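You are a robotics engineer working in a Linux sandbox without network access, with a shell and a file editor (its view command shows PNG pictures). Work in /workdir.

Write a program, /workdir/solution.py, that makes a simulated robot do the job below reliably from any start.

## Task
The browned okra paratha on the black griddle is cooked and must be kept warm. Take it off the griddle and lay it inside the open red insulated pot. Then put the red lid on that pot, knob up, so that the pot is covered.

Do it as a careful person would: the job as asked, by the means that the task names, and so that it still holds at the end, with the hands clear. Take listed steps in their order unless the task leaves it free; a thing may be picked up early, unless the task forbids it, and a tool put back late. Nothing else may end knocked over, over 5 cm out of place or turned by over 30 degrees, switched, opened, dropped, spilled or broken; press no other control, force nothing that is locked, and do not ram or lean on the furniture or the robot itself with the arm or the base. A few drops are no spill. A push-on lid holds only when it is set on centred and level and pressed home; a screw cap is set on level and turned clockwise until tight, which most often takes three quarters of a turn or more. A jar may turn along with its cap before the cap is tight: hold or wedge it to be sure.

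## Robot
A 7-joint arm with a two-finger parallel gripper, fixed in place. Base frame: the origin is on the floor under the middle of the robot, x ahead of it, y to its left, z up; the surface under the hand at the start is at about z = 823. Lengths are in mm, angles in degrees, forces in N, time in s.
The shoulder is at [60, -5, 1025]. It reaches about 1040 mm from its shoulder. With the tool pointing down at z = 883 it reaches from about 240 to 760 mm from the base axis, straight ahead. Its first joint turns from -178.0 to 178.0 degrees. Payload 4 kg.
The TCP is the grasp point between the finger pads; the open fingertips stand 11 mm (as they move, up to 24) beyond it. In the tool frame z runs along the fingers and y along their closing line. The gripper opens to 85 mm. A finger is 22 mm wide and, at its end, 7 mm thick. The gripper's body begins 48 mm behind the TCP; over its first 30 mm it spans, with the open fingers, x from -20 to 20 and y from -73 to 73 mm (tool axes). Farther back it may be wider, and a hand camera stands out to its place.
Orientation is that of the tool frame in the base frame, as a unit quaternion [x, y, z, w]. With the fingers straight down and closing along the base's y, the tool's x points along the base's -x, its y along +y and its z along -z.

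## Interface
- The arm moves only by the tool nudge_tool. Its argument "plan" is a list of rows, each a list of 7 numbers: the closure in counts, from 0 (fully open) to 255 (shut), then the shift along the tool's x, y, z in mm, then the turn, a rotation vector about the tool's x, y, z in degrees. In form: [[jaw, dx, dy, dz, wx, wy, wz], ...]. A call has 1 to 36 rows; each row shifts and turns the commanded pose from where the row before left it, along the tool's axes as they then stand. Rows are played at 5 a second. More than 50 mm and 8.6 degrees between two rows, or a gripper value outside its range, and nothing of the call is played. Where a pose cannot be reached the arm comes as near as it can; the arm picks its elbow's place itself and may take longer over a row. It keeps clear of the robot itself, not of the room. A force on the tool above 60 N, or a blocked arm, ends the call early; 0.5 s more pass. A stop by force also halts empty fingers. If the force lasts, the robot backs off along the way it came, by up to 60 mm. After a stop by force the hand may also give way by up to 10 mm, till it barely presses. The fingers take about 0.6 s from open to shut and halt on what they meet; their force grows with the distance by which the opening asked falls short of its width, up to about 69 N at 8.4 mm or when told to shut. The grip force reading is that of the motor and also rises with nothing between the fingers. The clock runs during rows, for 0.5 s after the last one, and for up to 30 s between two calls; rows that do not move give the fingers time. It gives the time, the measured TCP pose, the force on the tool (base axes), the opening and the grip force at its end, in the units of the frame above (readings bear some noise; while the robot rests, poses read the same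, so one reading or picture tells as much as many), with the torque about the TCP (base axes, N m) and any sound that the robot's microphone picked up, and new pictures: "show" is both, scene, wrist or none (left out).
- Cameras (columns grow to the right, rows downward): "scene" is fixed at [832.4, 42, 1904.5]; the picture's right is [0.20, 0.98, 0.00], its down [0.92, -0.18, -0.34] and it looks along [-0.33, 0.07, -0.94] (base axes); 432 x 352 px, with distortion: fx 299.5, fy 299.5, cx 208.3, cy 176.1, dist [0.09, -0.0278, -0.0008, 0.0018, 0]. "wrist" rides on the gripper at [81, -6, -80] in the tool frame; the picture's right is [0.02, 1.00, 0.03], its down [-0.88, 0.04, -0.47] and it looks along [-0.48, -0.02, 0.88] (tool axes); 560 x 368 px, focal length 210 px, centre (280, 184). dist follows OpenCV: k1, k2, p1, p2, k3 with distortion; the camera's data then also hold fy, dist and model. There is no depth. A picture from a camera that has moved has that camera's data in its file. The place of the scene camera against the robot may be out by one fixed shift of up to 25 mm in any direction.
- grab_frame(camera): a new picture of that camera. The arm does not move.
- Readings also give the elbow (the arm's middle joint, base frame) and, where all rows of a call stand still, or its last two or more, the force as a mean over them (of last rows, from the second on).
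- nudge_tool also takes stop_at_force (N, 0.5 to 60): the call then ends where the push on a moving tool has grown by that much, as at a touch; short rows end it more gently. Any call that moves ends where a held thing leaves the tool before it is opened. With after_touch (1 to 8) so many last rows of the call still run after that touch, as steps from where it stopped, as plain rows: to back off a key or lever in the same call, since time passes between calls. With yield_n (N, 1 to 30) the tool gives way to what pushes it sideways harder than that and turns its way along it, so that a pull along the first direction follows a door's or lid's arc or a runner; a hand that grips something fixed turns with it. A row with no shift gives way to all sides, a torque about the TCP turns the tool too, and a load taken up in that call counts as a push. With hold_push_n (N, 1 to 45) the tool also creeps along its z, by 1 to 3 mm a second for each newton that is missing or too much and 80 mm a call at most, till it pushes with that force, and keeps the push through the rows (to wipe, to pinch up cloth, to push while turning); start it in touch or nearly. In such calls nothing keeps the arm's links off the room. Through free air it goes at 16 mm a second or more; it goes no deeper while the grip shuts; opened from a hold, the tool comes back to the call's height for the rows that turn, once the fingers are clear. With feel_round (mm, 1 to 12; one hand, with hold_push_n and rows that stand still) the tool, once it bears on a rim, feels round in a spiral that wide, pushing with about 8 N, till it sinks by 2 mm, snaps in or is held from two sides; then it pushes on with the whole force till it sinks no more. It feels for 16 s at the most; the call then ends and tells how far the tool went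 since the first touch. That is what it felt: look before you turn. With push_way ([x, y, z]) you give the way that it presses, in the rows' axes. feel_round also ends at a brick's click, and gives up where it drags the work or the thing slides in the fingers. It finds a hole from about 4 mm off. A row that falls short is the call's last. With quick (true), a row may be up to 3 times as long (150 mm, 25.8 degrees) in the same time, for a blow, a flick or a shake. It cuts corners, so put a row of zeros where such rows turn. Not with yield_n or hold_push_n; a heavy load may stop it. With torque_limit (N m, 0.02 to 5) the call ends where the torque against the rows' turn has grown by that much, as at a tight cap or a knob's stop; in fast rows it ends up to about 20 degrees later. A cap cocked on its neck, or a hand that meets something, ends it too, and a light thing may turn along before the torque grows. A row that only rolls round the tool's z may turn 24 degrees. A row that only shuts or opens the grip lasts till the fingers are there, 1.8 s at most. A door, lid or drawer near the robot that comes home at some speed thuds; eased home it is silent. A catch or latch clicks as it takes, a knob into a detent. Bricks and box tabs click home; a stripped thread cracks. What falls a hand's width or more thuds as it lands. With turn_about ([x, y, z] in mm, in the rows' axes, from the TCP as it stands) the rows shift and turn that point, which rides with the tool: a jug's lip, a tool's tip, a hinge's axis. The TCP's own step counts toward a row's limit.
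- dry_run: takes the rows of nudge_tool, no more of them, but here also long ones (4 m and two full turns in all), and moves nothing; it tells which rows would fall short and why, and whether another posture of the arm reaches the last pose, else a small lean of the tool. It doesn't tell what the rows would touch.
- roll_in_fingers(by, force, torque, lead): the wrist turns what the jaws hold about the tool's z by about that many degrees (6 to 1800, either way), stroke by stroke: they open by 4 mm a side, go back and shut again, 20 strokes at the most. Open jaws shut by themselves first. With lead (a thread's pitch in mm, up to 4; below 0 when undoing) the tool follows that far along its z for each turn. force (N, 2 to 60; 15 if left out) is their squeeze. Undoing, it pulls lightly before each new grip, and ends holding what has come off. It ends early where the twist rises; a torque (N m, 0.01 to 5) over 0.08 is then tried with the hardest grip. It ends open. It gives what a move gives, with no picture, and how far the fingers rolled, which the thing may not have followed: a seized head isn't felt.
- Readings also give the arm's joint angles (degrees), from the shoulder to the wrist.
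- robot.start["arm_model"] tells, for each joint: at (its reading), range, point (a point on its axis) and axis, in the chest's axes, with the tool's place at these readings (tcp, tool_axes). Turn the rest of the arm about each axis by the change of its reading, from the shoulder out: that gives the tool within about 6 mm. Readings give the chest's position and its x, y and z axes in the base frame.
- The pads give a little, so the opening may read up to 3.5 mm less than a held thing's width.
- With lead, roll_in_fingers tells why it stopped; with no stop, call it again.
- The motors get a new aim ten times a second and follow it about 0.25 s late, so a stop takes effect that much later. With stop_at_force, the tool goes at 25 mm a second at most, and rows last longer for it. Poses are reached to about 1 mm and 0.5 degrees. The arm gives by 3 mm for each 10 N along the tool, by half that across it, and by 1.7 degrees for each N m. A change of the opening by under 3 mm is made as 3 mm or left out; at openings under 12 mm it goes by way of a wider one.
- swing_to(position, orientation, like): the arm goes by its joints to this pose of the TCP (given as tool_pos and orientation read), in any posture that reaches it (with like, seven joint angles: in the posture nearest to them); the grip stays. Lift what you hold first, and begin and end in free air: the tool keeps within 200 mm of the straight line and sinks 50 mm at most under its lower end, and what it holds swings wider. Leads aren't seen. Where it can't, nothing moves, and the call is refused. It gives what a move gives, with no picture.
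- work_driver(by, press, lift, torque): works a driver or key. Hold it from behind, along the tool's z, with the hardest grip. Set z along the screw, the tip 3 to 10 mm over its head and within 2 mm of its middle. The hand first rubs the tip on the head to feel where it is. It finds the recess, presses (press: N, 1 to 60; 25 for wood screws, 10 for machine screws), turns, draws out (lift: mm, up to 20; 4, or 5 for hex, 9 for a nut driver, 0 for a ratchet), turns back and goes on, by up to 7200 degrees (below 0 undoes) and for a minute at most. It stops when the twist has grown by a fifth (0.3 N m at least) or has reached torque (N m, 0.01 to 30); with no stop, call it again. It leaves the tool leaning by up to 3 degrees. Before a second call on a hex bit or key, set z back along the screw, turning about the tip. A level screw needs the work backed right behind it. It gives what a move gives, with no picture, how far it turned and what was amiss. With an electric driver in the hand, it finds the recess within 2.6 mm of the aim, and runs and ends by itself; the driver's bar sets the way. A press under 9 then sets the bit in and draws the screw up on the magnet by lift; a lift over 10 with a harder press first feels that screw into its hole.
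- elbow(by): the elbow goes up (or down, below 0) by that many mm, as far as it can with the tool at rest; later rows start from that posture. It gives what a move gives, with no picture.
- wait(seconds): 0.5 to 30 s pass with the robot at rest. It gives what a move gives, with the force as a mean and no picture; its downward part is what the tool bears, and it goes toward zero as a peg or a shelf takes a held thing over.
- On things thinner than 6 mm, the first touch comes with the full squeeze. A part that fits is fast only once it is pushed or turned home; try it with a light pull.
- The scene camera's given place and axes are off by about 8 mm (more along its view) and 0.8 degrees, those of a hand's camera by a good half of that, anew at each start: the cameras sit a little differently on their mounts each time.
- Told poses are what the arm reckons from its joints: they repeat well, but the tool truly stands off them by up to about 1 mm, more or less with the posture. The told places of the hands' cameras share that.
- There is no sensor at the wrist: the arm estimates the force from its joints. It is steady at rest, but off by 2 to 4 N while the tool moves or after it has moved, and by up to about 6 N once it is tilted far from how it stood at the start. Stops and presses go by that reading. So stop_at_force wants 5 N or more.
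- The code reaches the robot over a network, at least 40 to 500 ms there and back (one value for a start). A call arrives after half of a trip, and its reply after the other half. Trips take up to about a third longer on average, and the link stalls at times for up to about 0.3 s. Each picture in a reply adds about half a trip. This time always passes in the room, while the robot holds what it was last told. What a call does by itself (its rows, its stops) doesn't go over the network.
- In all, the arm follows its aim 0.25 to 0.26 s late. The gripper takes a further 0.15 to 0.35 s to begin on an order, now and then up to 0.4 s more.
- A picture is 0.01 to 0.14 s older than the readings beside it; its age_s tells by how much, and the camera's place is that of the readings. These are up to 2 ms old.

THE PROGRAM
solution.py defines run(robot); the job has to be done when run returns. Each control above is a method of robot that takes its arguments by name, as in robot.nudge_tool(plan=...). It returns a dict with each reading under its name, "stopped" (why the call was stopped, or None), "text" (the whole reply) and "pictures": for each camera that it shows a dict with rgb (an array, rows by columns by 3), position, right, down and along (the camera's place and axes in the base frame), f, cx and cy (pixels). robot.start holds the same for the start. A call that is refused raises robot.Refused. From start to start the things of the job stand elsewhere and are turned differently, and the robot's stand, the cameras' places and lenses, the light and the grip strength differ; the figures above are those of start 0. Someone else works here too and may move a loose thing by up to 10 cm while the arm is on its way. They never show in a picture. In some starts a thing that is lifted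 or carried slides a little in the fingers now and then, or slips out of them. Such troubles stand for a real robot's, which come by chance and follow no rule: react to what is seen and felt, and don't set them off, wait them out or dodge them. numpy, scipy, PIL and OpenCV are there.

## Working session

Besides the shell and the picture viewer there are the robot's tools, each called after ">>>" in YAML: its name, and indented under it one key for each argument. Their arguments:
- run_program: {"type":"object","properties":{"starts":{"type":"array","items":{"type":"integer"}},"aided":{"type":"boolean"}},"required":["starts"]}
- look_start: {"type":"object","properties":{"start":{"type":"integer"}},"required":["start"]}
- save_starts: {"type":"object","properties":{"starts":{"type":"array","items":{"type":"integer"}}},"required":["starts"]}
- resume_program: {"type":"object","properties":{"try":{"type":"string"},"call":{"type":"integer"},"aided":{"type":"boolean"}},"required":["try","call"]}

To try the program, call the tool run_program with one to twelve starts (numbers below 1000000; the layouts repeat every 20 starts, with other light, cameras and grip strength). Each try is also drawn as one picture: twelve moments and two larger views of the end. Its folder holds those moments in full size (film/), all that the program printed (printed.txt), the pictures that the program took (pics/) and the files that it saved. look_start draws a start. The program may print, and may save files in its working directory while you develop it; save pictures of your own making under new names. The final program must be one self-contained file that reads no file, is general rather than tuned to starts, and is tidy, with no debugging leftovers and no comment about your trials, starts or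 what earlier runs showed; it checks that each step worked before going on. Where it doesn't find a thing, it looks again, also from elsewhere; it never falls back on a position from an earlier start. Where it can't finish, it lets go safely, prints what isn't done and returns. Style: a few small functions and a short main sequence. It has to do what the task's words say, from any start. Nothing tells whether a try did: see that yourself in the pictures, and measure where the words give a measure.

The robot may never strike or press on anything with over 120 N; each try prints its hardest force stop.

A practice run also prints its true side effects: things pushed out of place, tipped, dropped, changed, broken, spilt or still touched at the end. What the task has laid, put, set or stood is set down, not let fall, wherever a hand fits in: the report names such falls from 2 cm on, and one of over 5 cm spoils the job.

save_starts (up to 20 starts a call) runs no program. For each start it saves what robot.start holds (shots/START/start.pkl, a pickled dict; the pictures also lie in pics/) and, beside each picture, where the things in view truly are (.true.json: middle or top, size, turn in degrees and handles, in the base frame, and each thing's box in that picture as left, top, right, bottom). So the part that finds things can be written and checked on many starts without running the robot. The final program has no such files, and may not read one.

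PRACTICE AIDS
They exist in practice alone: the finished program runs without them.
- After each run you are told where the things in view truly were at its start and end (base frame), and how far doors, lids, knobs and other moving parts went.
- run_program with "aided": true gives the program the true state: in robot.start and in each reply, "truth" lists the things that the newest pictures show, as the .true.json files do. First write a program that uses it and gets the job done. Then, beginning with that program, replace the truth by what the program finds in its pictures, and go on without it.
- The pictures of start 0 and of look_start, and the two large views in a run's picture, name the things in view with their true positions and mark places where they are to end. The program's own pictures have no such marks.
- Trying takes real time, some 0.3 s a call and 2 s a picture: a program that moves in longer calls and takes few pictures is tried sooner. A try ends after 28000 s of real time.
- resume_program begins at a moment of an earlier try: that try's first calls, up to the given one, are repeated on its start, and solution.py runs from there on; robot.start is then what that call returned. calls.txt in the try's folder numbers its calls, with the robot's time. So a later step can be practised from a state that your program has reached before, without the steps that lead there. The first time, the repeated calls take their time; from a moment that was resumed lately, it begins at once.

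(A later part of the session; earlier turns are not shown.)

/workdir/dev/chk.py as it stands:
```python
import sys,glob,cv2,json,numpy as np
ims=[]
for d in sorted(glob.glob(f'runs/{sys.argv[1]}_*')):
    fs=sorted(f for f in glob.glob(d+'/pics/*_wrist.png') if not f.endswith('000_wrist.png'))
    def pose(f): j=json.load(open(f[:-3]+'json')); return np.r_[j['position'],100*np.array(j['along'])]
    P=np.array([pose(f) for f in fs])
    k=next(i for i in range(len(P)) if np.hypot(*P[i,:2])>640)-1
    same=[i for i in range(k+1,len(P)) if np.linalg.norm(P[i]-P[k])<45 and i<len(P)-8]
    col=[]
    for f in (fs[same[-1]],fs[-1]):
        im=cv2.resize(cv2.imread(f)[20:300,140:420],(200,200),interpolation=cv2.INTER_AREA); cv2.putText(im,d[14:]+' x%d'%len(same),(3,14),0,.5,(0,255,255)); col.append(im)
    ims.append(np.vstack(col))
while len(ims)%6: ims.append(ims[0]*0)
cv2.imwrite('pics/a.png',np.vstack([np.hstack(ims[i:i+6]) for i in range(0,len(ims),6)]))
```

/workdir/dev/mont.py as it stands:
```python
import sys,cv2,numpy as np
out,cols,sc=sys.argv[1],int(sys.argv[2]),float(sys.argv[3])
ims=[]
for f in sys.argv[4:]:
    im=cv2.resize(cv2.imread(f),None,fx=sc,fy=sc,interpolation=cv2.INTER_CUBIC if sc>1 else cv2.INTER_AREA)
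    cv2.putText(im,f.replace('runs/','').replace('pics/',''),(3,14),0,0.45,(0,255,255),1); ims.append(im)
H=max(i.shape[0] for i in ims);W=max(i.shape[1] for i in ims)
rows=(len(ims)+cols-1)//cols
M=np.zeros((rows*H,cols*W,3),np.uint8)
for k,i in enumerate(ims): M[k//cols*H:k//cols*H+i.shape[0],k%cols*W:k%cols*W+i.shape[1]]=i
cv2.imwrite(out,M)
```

View /workdir/pics/a.png

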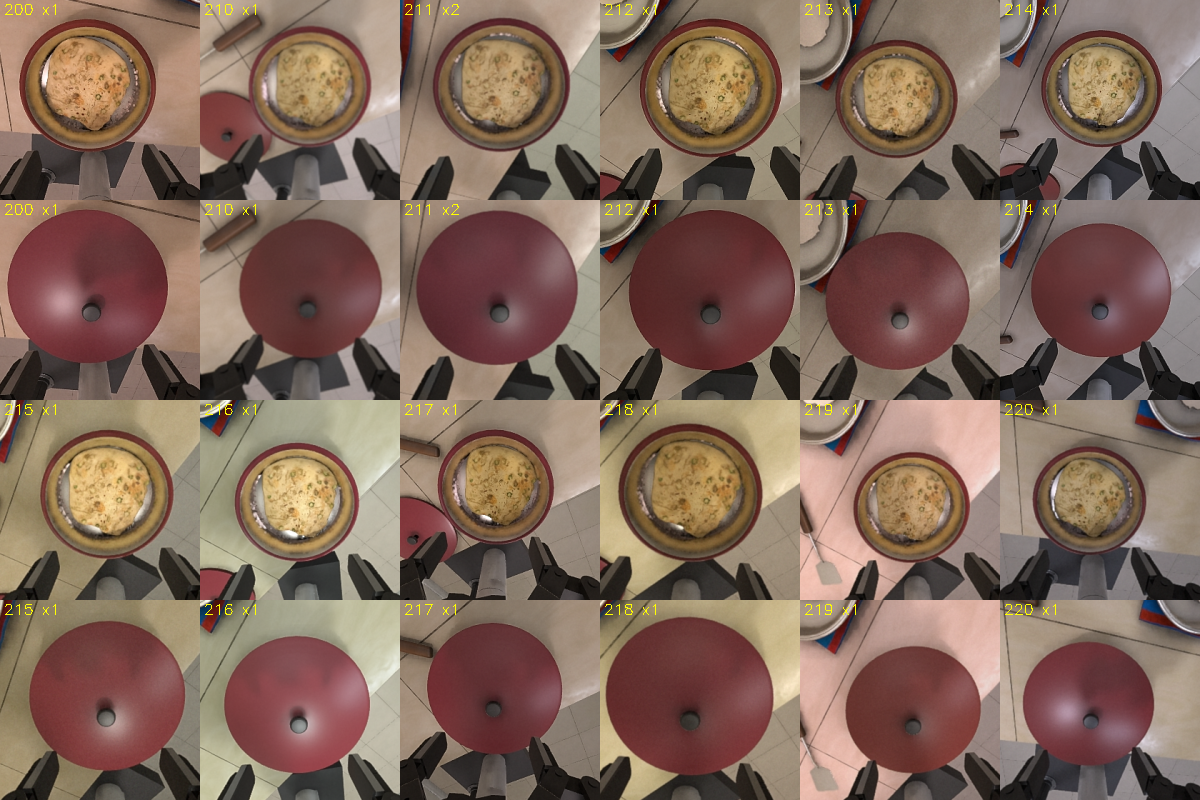

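```bash
cd /workdir && ls runs | tail -30; d=$(ls -d runs/*029*211* | head -1); echo $d; ls $d $d/pics | head -100; cat $d/printed.txt; cut -c1-170 $d/calls.txt | tail -95
```

```text
026_start166
026_start167
026_start168
026_start169
026_start181
027_start161
027_start168
027_start200
027_start201
027_start202
027_start203
027_start204
027_start205
027_start206
027_start207
027_start208
027_start209
028_start200
029_start200
029_start210
029_start211
029_start212
029_start213
029_start214
029_start215
029_start216
029_start217
029_start218
029_start219
029_start220
runs/029_start211
runs/029_start211:
calls.txt
film
film.png
pics
printed.txt
solution.py

runs/029_start211/pics:
000_scene.json
000_scene.png
000_wrist.json
000_wrist.png
004_wrist.json
004_wrist.png
006_wrist.json
006_wrist.png
009_wrist.json
009_wrist.png
011_wrist.json
011_wrist.png
014_wrist.json
014_wrist.png
016_wrist.json
016_wrist.png
018_wrist.json
018_wrist.png
021_wrist.json
021_wrist.png
024_wrist.json
024_wrist.png
026_wrist.json
026_wrist.png
030_wrist.json
030_wrist.png
036_wrist.json
036_wrist.png
040_wrist.json
040_wrist.png
054_wrist.json
054_wrist.png
057_wrist.json
057_wrist.png
059_wrist.json
059_wrist.png
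061_wrist.json
061_wrist.png
064_wrist.json
064_wrist.png
066_wrist.json
066_wrist.png
068_wrist.json
068_wrist.png
072_wrist.json
072_wrist.png
076_wrist.json
076_wrist.png
078_wrist.json
078_wrist.png
080_wrist.json
080_wrist.png
082_wrist.json
082_wrist.png
085_wrist.json
085_wrist.png
087_wrist.json
087_wrist.png
089_wrist.json
089_wrist.png
092_wrist.json
092_wrist.png
094_wrist.json
094_wrist.png
096_wrist.json
096_wrist.png
099_wrist.json
099_wrist.png
101_wrist.json
101_wrist.png
103_wrist.json
103_wrist.png
106_wrist.json
106_wrist.png
108_wrist.json
108_wrist.png
110_wrist.json
110_wrist.png
114_wrist.json
114_wrist.png
124_wrist.json
124_wrist.png
126_wrist.json
126_wrist.png
128_wrist.json
128_wrist.png
130_wrist.json
130_wrist.png
133_wrist.json
133_wrist.png
135_wrist.json
Done: the paratha is in the pot and the lid is on.
41 78.5 s nudge_tool
42 80.2 s nudge_tool
43 80.4 s grab_frame
44 85.2 s nudge_tool
45 85.4 s grab_frame
46 87.1 s nudge_tool
47 87.3 s grab_frame
48 89.0 s nudge_tool
49 89.2 s grab_frame
50 90.7 s nudge_tool
51 90.9 s grab_frame
52 92.6 s nudge_tool
53 92.9 s grab_frame
54 95.3 s nudge_tool
55 95.5 s grab_frame
56 97.2 s nudge_tool
57 99.4 s nudge_tool
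58 99.7 s grab_frame
59 107.9 s nudge_tool
60 109.0 s nudge_tool
61 109.3 s grab_frame
62 110.4 s nudge_tool
63 110.6 s grab_frame
64 111.8 s nudge_tool
65 112.0 s grab_frame
66 113.1 s nudge_tool
67 113.4 s grab_frame
68 115.8 s nudge_tool
69 116.0 s grab_frame
70 118.5 s nudge_tool
71 118.8 s grab_frame
72 121.3 s nudge_tool
73 121.5 s grab_frame
74 124.1 s nudge_tool
75 124.3 s grab_frame
76 126.8 s nudge_tool
77 127.0 s grab_frame
78 129.6 s nudge_tool
79 129.8 s grab_frame
80 132.3 s nudge_tool
81 132.6 s grab_frame
82 135.1 s nudge_tool
83 135.3 s grab_frame
84 137.9 s nudge_tool
85 138.1 s grab_frame
86 140.7 s nudge_tool
87 140.9 s grab_frame
88 143.4 s nudge_tool
89 143.7 s grab_frame
90 145.0 s nudge_tool
91 145.3 s grab_frame
92 153.4 s nudge_tool
93 154.6 s nudge_tool
94 154.8 s grab_frame
95 162.9 s nudge_tool
96 170.3 s nudge_tool
97 171.7 s nudge_tool
98 173.1 s nudge_tool
99 175.6 s nudge_tool
100 180.9 s nudge_tool
101 181.1 s grab_frame
102 185.8 s nudge_tool
103 186.1 s grab_frame
104 188.2 s nudge_tool
105 188.5 s grab_frame
106 190.0 s nudge_tool
107 190.3 s grab_frame
108 191.7 s nudge_tool
109 191.9 s grab_frame
110 194.3 s nudge_tool
111 194.6 s grab_frame
112 196.9 s nudge_tool
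113 197.2 s grab_frame
114 198.9 s nudge_tool
115 201.1 s nudge_tool
116 201.3 s grab_frame
117 209.4 s nudge_tool
118 210.6 s nudge_tool
119 210.8 s grab_frame
120 211.9 s nudge_tool
121 212.2 s grab_frame
122 213.3 s nudge_tool
123 213.6 s grab_frame
124 214.7 s nudge_tool
125 214.9 s grab_frame
126 218.2 s nudge_tool
127 218.5 s grab_frame
128 220.0 s nudge_tool
129 221.3 s nudge_tool
130 223.3 s nudge_tool
131 224.4 s nudge_tool
132 224.7 s grab_frame
133 225.8 s nudge_tool
134 227.1 s nudge_tool
135 228.3 s nudge_tool
```

```bash
cd /workdir && sed -n 350,425p solution.py
```

```text
            sweeps = yaw(shares * sweep)
            places = sweeps.apply(start + shares * (end - start))
            poses = sweeps * self.rotation * Rot.from_rotvec(shares * turn)
            shifts = poses[:-1].inv().apply(np.diff(places, axis=0))
            turns = (poses[:-1].inv() * poses[1:]).as_rotvec(degrees=True)
            if max(np.linalg.norm(np.vstack([shifts, 5.5 * turns]), axis=1)) <= step:
                break
        return np.hstack([shifts, turns])

    def move(self, tcp, rotation, step=45.0, within=5.0, **options):
        """Go to a pose, correcting until it is reached."""
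        for _ in range(3):
            stopped = self.play(self.rows_to(tcp, rotation, step), **options)
            if stopped:
                raise Failed(stopped)
            if np.linalg.norm(self.tcp - tcp) < within:
                return
        if np.linalg.norm(self.tcp - tcp) > 10:
            raise Failed("the arm did not reach a pose")

    def touch_down(self, distance):
        """Sink gently; tells whether something was touched."""
        rows = self.rows_to(self.tcp - distance * UP, self.rotation, 1.5)
        return bool(self.play(rows, stop_at_force=6))

    def grip(self, *openings):
        self.opening = float(openings[-1])
        self.read(self.robot.nudge_tool(plan=[[255 - 3 * w, 0, 0, 0, 0, 0, 0] for w in openings]))

    def travel(self, tcp, rotation, **options):
        """Go to a pose by way of a height that clears what stands on the counter."""
        if np.hypot(*(tcp - self.tcp)[:2]) > 130:
            if self.tcp[2] < TRAVEL_HEIGHT - 5:
                self.move(np.r_[self.tcp[:2], TRAVEL_HEIGHT], self.rotation)
            if tcp[2] < TRAVEL_HEIGHT:
                self.move(np.r_[tcp[:2], TRAVEL_HEIGHT], rotation)
        self.move(tcp, rotation, **options)

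    def look_at(self, point, gap, lean=0.0, roll=0.0):
        self.travel(*aim(point, gap, lean, roll))
        return self.look()

    def take_posture(self):
        """Elbow up and hand camera on the far side, the posture that all the work is done in."""
        for heading in (np.clip(azimuth(self.tcp), -60, 30), -20, 10, -50):
            tcp, rotation = aim(SHOULDER + yaw(heading).apply([400, 0, 150]), 0, 20)
            try:
                self.read(self.robot.swing_to(position=tcp.tolist(),
                                              orientation=rotation.as_quat().tolist(),
                                              like=[float(heading), 0, 0, 90, 0, 70, 0]))
            except self.robot.Refused:
                continue
            if np.linalg.norm(self.tcp - tcp) < 10:
                return
        raise Failed("the arm could not take its working posture")

    def release(self):
        """Open the fingers and rise clear."""
        self.grip(max(self.opening, 50))
        above = np.r_[self.tcp[:2], max(self.tcp[2], TRAVEL_HEIGHT + 40)]
        self.play(self.rows_to(self.tcp - self.rotation.apply(30 * UP), self.rotation, 15))
        self.play(self.rows_to(*aim(above, 0), 25))
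        self.opening = 85.0

    def set_down(self):
        """Lower whatever may still be held until it rests, and let go."""
        if self.width > self.opening + 4 or self.opening <= FOLD:
            self.touch_down(self.tcp[2] - ROUGH_COUNTER)
        self.release()


def search(arm, name, score, heights, hints):
    """Look for a thing at the likely places first, then all over the counter."""
    sweep = [SHOULDER + yaw(heading).apply([distance, 0, 0])
             for distance in (380, 720) for heading in (-20, 20, 60, -60, -100)]
    for place in [*hints, *sweep]:
```

```bash
cd /workdir && d=runs/029_start211/pics; python3 dev/mont.py pics/a.png 3 0.8 $d/054_wrist.png $d/082_wrist.png $d/085_wrist.png $d/108_wrist.png $d/124_wrist.png $(ls $d/*_wrist.png | tail -1)
```

```text
(no output)
```

View /workdir/pics/a.png

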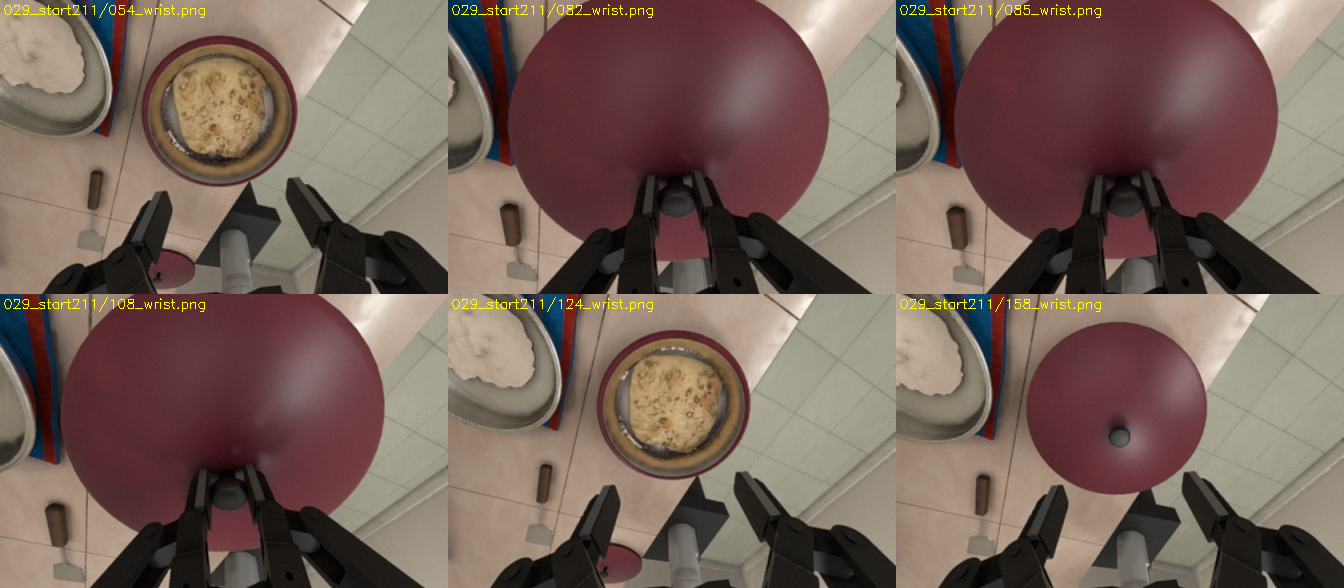

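>>> run_program:
  starts: [221,222,223,224,225,226,227,228,229,230,231,232]

```text
start 221: the program ran to its end; ended at 114 s after 75 calls; force stops 0; side effects: none; picture: runs/030_start221/film.png
truly, at the start (base frame, mm): okra paratha middle [916.0, 148.0, 951.0]; casserole top [301.0, -13.0, 826.0], turned -91.0 degrees; casserole lid middle [334.0, 386.0, 837.0], turned 82.0 degrees; insulated bread casserole middle [301.0, -13.0, 854.0], turned -91.0 degrees; steel flour plate middle [617.0, -63.0, 839.0], turned -91.0 degrees; teaspoon middle [571.0, -390.0, 825.0], turned -22.0 degrees; wooden rolling pin middle [719.0, -149.0, 839.0], turned -128.0 degrees
truly, at the end (base frame, mm): casserole lid middle [302.0, -13.0, 900.0], turned 24.0 degrees; steel flour plate middle [617.0, -63.0, 839.0], turned -91.0 degrees; top utensil drawer middle [434.0, 32.0, 679.0], slid to -0.0 (shut 0.0, open 475.0); steel turner middle [518.0, 319.0, 826.0], turned -87.0 degrees
truly, parts that move: top utensil drawer slides from 0 (shut) to 475 (open) mm: -0 at the start, -0 to -0 on the way, -0 at the end; right burner knob turns from 0 (shut) to 170 (open) degrees: 0 at the start, 0 to 0 on the way, 0 at the end; left burner knob turns from 0 (shut) to 170 (open) degrees: 0 at the start, 0 to 0 on the way, 0 at the end; second utensil drawer slides from 0 (shut) to 475 (open) mm: 0 at the start, 0 to 0 on the way, 0 at the end; lighter plunger slides from 0 (shut) to 14 (open) mm: -0 at the start, -0 to -0 on the way, -0 at the end
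Done: the paratha is in the pot and the lid is on.

start 222: the program ran to its end; ended at 108 s after 73 calls; force stops 0; side effects: none; picture: runs/030_start222/film.png
truly, at the start (base frame, mm): okra paratha middle [884.0, -154.0, 951.0]; casserole top [297.0, -327.0, 826.0], turned -117.0 degrees; casserole lid middle [304.0, 162.0, 837.0], turned -75.0 degrees; insulated bread casserole middle [297.0, -327.0, 854.0], turned -117.0 degrees; steel turner middle [479.0, 5.0, 826.0], turned -88.0 degrees
truly, at the end (base frame, mm): casserole lid middle [298.0, -327.0, 900.0], turned -161.0 degrees; steel flour plate middle [586.0, -368.0, 839.0], turned -90.0 degrees; steel turner middle [479.0, 5.0, 826.0], turned -88.0 degrees
truly, parts that move: right burner knob turns from 0 (shut) to 170 (open) degrees: 0 at the start, 0 to 0 on the way, 0 at the end; left burner knob turns from 0 (shut) to 170 (open) degrees: 0 at the start, 0 to 0 on the way, 0 at the end; lighter plunger slides from 0 (shut) to 14 (open) mm: -0 at the start, -0 to -0 on the way, -0 at the end
Done: the paratha is in the pot and the lid is on.

start 223: the program ran to its end; ended at 131 s after 73 calls; force stops 0; side effects: none; picture: runs/030_start223/film.png
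truly, at the start (base frame, mm): okra paratha middle [917.0, -50.0, 958.0]; casserole top [330.0, -80.0, 833.0], turned -63.0 degrees; casserole lid middle [273.0, 324.0, 844.0], turned -172.0 degrees; insulated bread casserole middle [330.0, -80.0, 861.0], turned -63.0 degrees; steel turner middle [523.0, 68.0, 833.0], turned -87.0 degrees; steel flour plate middle [637.0, -287.0, 846.0], turned -85.0 degrees; right burner knob middle [747.0, -72.0, 900.0], turned to 0.0 degrees (shut 0.0, open 170.0)
truly, at the end (base frame, mm): casserole lid middle [330.0, -80.0, 907.0], turned 115.0 degrees; steel turner middle [523.0, 68.0, 833.0], turned -87.0 degrees; steel flour plate middle [637.0, -287.0, 846.0], turned -85.0 degrees
truly, parts that move: right burner knob turns from 0 (shut) to 170 (open) degrees: 0 at the start, 0 to 0 on the way, 0 at the end; left burner knob turns from 0 (shut) to 170 (open) degrees: 0 at the start, 0 to 0 on the way, 0 at the end; lighter plunger slides from 0 (shut) to 14 (open) mm: -0 at the start, -0 to -0 on the way, -0 at the end
Done: the paratha is in the pot and the lid is on.

start 224: the program ran to its end; ended at 111 s after 80 calls; force stops 0; side effects: none; picture: runs/030_start224/film.png
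truly, at the start (base frame, mm): okra paratha middle [888.0, -147.0, 957.0]; casserole top [333.0, -289.0, 833.0], turned -14.0 degrees; casserole lid middle [313.0, 112.0, 843.0], turned -95.0 degrees; insulated bread casserole middle [333.0, -289.0, 860.0], turned -14.0 degrees; steel turner middle [489.0, 29.0, 833.0], turned -86.0 degrees; left burner knob middle [714.0, 171.0, 899.0], turned to 0.0 degrees (shut 0.0, open 170.0)
truly, at the end (base frame, mm): casserole lid middle [334.0, -288.0, 906.0], turned -149.0 degrees; steel flour plate middle [592.0, -363.0, 845.0], turned -90.0 degrees; steel turner middle [489.0, 29.0, 833.0], turned -86.0 degrees; right burner knob middle [717.0, -157.0, 899.0], turned to 0.0 degrees (shut 0.0, open 170.0)
truly, parts that move: left burner knob turns from 0 (shut) to 170 (open) degrees: 0 at the start, 0 to 0 on the way, 0 at the end; right burner knob turns from 0 (shut) to 170 (open) degrees: 0 at the start, 0 to 0 on the way, 0 at the end; lighter plunger slides from 0 (shut) to 14 (open) mm: -0 at the start, -0 to -0 on the way, -0 at the end
Done: the paratha is in the pot and the lid is on.

start 225: the program ran to its end; ended at 104 s after 82 calls; force stops 0; side effects: none; picture: runs/030_start225/film.png
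truly, at the start (base frame, mm): okra paratha middle [443.0, -822.0, 948.0]; casserole top [77.0, -401.0, 823.0], turned -122.0 degrees; casserole lid middle [279.0, -194.0, 834.0], turned 116.0 degrees; insulated bread casserole middle [77.0, -401.0, 851.0], turned -122.0 degrees; steel turner middle [302.0, -411.0, 823.0], turned -138.0 degrees
truly, at the end (base frame, mm): casserole lid middle [77.0, -402.0, 897.0], turned 86.0 degrees; insulated bread casserole middle [77.0, -402.0, 851.0], turned -121.0 degrees; steel turner middle [302.0, -411.0, 823.0], turned -138.0 degrees; steel flour plate middle [88.0, -734.0, 836.0], turned -140.0 degrees; right burner knob middle [326.0, -697.0, 890.0], turned to 0.0 degrees (shut 0.0, open 170.0)
truly, parts that move: left burner knob turns from 0 (shut) to 170 (open) degrees: 0 at the start, 0 to 0 on the way, 0 at the end; right burner knob turns from 0 (shut) to 170 (open) degrees: 0 at the start, 0 to 0 on the way, 0 at the end; lighter plunger slides from 0 (shut) to 14 (open) mm: -0 at the start, -0 to -0 on the way, -0 at the end
Done: the paratha is in the pot and the lid is on.

start 226: the program ran to its end; ended at 108 s after 72 calls; force stops 0; side effects: none; picture: runs/030_start226/film.png
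truly, at the start (base frame, mm): okra paratha middle [887.0, -194.0, 954.0]; casserole top [285.0, -261.0, 829.0], turned 178.0 degrees; casserole lid middle [273.0, 88.0, 840.0], turned -90.0 degrees; insulated bread casserole middle [285.0, -261.0, 857.0], turned 178.0 degrees
truly, at the end (base frame, mm): casserole lid middle [284.0, -262.0, 903.0], turned -162.0 degrees; insulated bread casserole middle [285.0, -261.0, 857.0], turned 178.0 degrees; steel turner middle [520.0, -49.0, 829.0], turned -138.0 degrees; steel flour plate middle [586.0, -403.0, 842.0], turned -91.0 degrees
truly, parts that move: lighter plunger slides from 0 (shut) to 14 (open) mm: -0 at the start, -0 to -0 on the way, -0 at the end; left burner knob turns from 0 (shut) to 170 (open) degrees: 0 at the start, 0 to 0 on the way, 0 at the end; right burner knob turns from 0 (shut) to 170 (open) degrees: 0 at the start, 0 to 0 on the way, 0 at the end
Done: the paratha is in the pot and the lid is on.

start 227: the program ran to its end; ended at 131 s after 76 calls; force stops 0; side effects: none; picture: runs/030_start227/film.png
truly, at the start (base frame, mm): okra paratha middle [891.0, -124.0, 950.0]; casserole top [289.0, -175.0, 826.0], turned 107.0 degrees; casserole lid middle [272.0, 344.0, 836.0], turned -94.0 degrees; insulated bread casserole middle [289.0, -175.0, 853.0], turned 107.0 degrees; lighter plunger middle [521.0, 376.0, 829.0], slid to -0.0 (shut 0.0, open 14.0); left burner knob middle [704.0, 186.0, 893.0], turned to 0.0 degrees (shut 0.0, open 170.0); steel turner middle [479.0, 14.0, 826.0], turned -85.0 degrees; gas lighter middle [515.0, 484.0, 829.0], turned -87.0 degrees
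truly, at the end (base frame, mm): casserole lid middle [289.0, -176.0, 899.0], turned -175.0 degrees; insulated bread casserole middle [289.0, -176.0, 853.0], turned 112.0 degrees; steel turner middle [479.0, 14.0, 826.0], turned -85.0 degrees; steel flour plate middle [605.0, -353.0, 839.0], turned -87.0 degrees
truly, parts that move: lighter plunger slides from 0 (shut) to 14 (open) mm: -0 at the start, -0 to -0 on the way, -0 at the end; left burner knob turns from 0 (shut) to 170 (open) degrees: 0 at the start, 0 to 0 on the way, 0 at the end; right burner knob turns from 0 (shut) to 170 (open) degrees: 0 at the start, 0 to 0 on the way, 0 at the end
Done: the paratha is in the pot and the lid is on.

start 228: the program ran to its end; ended at 105 s after 76 calls; force stops 0; side effects: none; picture: runs/030_start228/film.png
truly, at the start (base frame, mm): okra paratha middle [899.0, -147.0, 944.0]; casserole top [285.0, -339.0, 819.0], turned -84.0 degrees; casserole lid middle [291.0, -13.0, 829.0], turned -84.0 degrees; insulated bread casserole middle [285.0, -339.0, 847.0], turned -84.0 degrees
truly, at the end (base frame, mm): casserole lid middle [285.0, -339.0, 893.0], turned -130.0 degrees; insulated bread casserole middle [285.0, -339.0, 847.0], turned -84.0 degrees; steel flour plate middle [603.0, -363.0, 832.0], turned -90.0 degrees
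truly, parts that move: right burner knob turns from 0 (shut) to 170 (open) degrees: 0 at the start, 0 to 0 on the way, 0 at the end; left burner knob turns from 0 (shut) to 170 (open) degrees: 0 at the start, 0 to 0 on the way, 0 at the end
Done: the paratha is in the pot and the lid is on.

start 229: the program ran to its end; ended at 124 s after 84 calls; force stops 0; side effects: none; picture: runs/030_start229/film.png
truly, at the start (base frame, mm): okra paratha middle [920.0, -98.0, 962.0]; casserole top [339.0, -253.0, 837.0], turned -2.0 degrees; casserole lid middle [295.0, 259.0, 848.0], turned -162.0 degrees; insulated bread casserole middle [339.0, -253.0, 865.0], turned -2.0 degrees; steel turner middle [532.0, 93.0, 837.0], turned -87.0 degrees; left burner knob middle [742.0, 217.0, 904.0], turned to 0.0 degrees (shut 0.0, open 170.0); lighter plunger middle [564.0, 412.0, 840.0], slid to -0.0 (shut 0.0, open 14.0)
truly, at the end (base frame, mm): casserole lid middle [339.0, -253.0, 911.0], turned 133.0 degrees; insulated bread casserole middle [338.0, -253.0, 865.0], turned -2.0 degrees; steel flour plate middle [628.0, -319.0, 850.0], turned -89.0 degrees; steel turner middle [532.0, 93.0, 837.0], turned -87.0 degrees
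truly, parts that move: left burner knob turns from 0 (shut) to 170 (open) degrees: 0 at the start, 0 to 0 on the way, 0 at the end; lighter plunger slides from 0 (shut) to 14 (open) mm: -0 at the start, -0 to -0 on the way, -0 at the end; right burner knob turns from 0 (shut) to 170 (open) degrees: 0 at the start, 0 to 0 on the way, 0 at the end
Done: the paratha is in the pot and the lid is on.

start 230: the program ran to its end; ended at 111 s after 76 calls; force stops 0; side effects: none; picture: runs/030_start230/film.png
truly, at the start (base frame, mm): okra paratha middle [916.0, -125.0, 949.0]; casserole top [348.0, -132.0, 825.0], turned -90.0 degrees; casserole lid middle [327.0, 120.0, 835.0], turned -163.0 degrees; insulated bread casserole middle [348.0, -132.0, 852.0], turned -90.0 degrees; steel turner middle [513.0, 51.0, 825.0], turned -89.0 degrees; lighter plunger middle [550.0, 378.0, 828.0], slid to -0.0 (shut 0.0, open 14.0); left burner knob middle [731.0, 187.0, 892.0], turned to 0.0 degrees (shut 0.0, open 170.0)
truly, at the end (base frame, mm): casserole lid middle [348.0, -132.0, 898.0], turned 134.0 degrees; steel turner middle [513.0, 51.0, 825.0], turned -89.0 degrees; steel flour plate middle [628.0, -352.0, 838.0], turned -87.0 degrees; right burner knob middle [746.0, -141.0, 892.0], turned to 0.0 degrees (shut 0.0, open 170.0)
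truly, parts that move: lighter plunger slides from 0 (shut) to 14 (open) mm: -0 at the start, -0 to -0 on the way, -0 at the end; left burner knob turns from 0 (shut) to 170 (open) degrees: 0 at the start, 0 to 0 on the way, 0 at the end; right burner knob turns from 0 (shut) to 170 (open) degrees: 0 at the start, 0 to 0 on the way, 0 at the end
Done: the paratha is in the pot and the lid is on.

start 231: the program ran to its end; ended at 134 s after 83 calls; force stops 0; side effects: none; picture: runs/030_start231/film.png
truly, at the start (base frame, mm): okra paratha middle [871.0, -269.0, 956.0]; casserole top [264.0, -457.0, 831.0], turned -78.0 degrees; casserole lid middle [289.0, 106.0, 842.0], turned -105.0 degrees; insulated bread casserole middle [264.0, -457.0, 859.0], turned -78.0 degrees; steel turner middle [488.0, -106.0, 831.0], turned -95.0 degrees; left burner knob middle [735.0, 68.0, 898.0], turned to 0.0 degrees (shut 0.0, open 170.0)
truly, at the end (base frame, mm): casserole lid middle [261.0, -460.0, 905.0], turned 172.0 degrees; steel flour plate middle [553.0, -449.0, 844.0], turned -96.0 degrees; top utensil drawer middle [380.0, -337.0, 684.0], slid to -0.0 (shut 0.0, open 475.0); steel turner middle [488.0, -106.0, 831.0], turned -95.0 degrees
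truly, parts that move: left burner knob turns from 0 (shut) to 170 (open) degrees: 0 at the start, 0 to 0 on the way, 0 at the end; right burner knob turns from 0 (shut) to 170 (open) degrees: 0 at the start, 0 to 0 on the way, 0 at the end; top utensil drawer slides from 0 (shut) to 475 (open) mm: -0 at the start, -0 to -0 on the way, -0 at the end
Done: the paratha is in the pot and the lid is on.

start 232: the program ran to its end; ended at 128 s after 72 calls; force stops 0; side effects: none; picture: runs/030_start232/film.png
truly, at the start (base frame, mm): okra paratha middle [659.0, -643.0, 956.0]; casserole top [103.0, -410.0, 831.0], turned -116.0 degrees; casserole lid middle [402.0, -38.0, 842.0], turned -63.0 degrees; insulated bread casserole middle [103.0, -410.0, 859.0], turned -116.0 degrees; steel flour plate middle [296.0, -594.0, 844.0], turned -133.0 degrees
truly, at the end (base frame, mm): casserole lid middle [103.0, -410.0, 905.0], turned -140.0 degrees; insulated bread casserole middle [103.0, -410.0, 859.0], turned -116.0 degrees; steel flour plate middle [296.0, -594.0, 844.0], turned -133.0 degrees; steel turner middle [465.0, -248.0, 831.0], turned -135.0 degrees; wooden rolling pin middle [312.0, -727.0, 844.0], turned -170.0 degrees
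truly, parts that move: right burner knob turns from 0 (shut) to 170 (open) degrees: 0 at the start, 0 to 0 on the way, 0 at the end; left burner knob turns from 0 (shut) to 170 (open) degrees: 0 at the start, 0 to 0 on the way, 0 at the end; lighter plunger slides from 0 (shut) to 14 (open) mm: -0 at the start, -0 to -0 on the way, -0 at the end
Done: the paratha is in the pot and the lid is on.
```

```bash
cd /workdir && python3 dev/chk.py 030 && cmp solution.py runs/030_start232/solution.py && cmp solution.py runs/029_start211/solution.py && echo same && for d in runs/029_* runs/030_*; do echo "$d: $(tr '\n' '|' < $d/printed.txt)"; done; grep -nE "open\(|imread|imwrite|pickle|truth" solution.py
```

```text
same
runs/029_start200: Done: the paratha is in the pot and the lid is on.|
runs/029_start210: Done: the paratha is in the pot and the lid is on.|
runs/029_start211: Done: the paratha is in the pot and the lid is on.|
runs/029_start212: Done: the paratha is in the pot and the lid is on.|
runs/029_start213: Done: the paratha is in the pot and the lid is on.|
runs/029_start214: Done: the paratha is in the pot and the lid is on.|
runs/029_start215: Done: the paratha is in the pot and the lid is on.|
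runs/029_start216: Done: the paratha is in the pot and the lid is on.|
runs/029_start217: Done: the paratha is in the pot and the lid is on.|
runs/029_start218: Lid: the lid slipped from the fingers|Done: the paratha is in the pot and the lid is on.|
runs/029_start219: Done: the paratha is in the pot and the lid is on.|
runs/029_start220: Done: the paratha is in the pot and the lid is on.|
runs/030_start221: Done: the paratha is in the pot and the lid is on.|
runs/030_start222: Done: the paratha is in the pot and the lid is on.|
runs/030_start223: Done: the paratha is in the pot and the lid is on.|
runs/030_start224: Done: the paratha is in the pot and the lid is on.|
runs/030_start225: Done: the paratha is in the pot and the lid is on.|
runs/030_start226: Done: the paratha is in the pot and the lid is on.|
runs/030_start227: Done: the paratha is in the pot and the lid is on.|
runs/030_start228: Done: the paratha is in the pot and the lid is on.|
runs/030_start229: Done: the paratha is in the pot and the lid is on.|
runs/030_start230: Done: the paratha is in the pot and the lid is on.|
runs/030_start231: Done: the paratha is in the pot and the lid is on.|
runs/030_start232: Done: the paratha is in the pot and the lid is on.|
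```

View /workdir/pics/a.png

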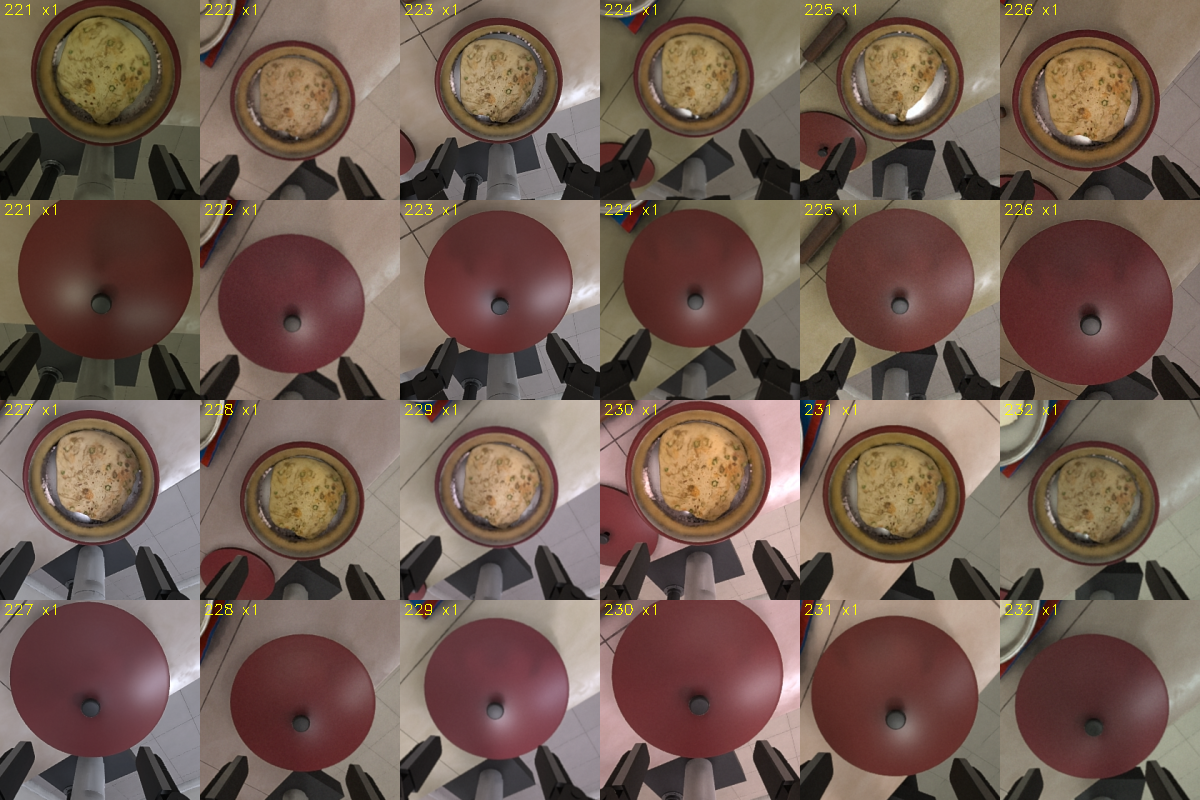

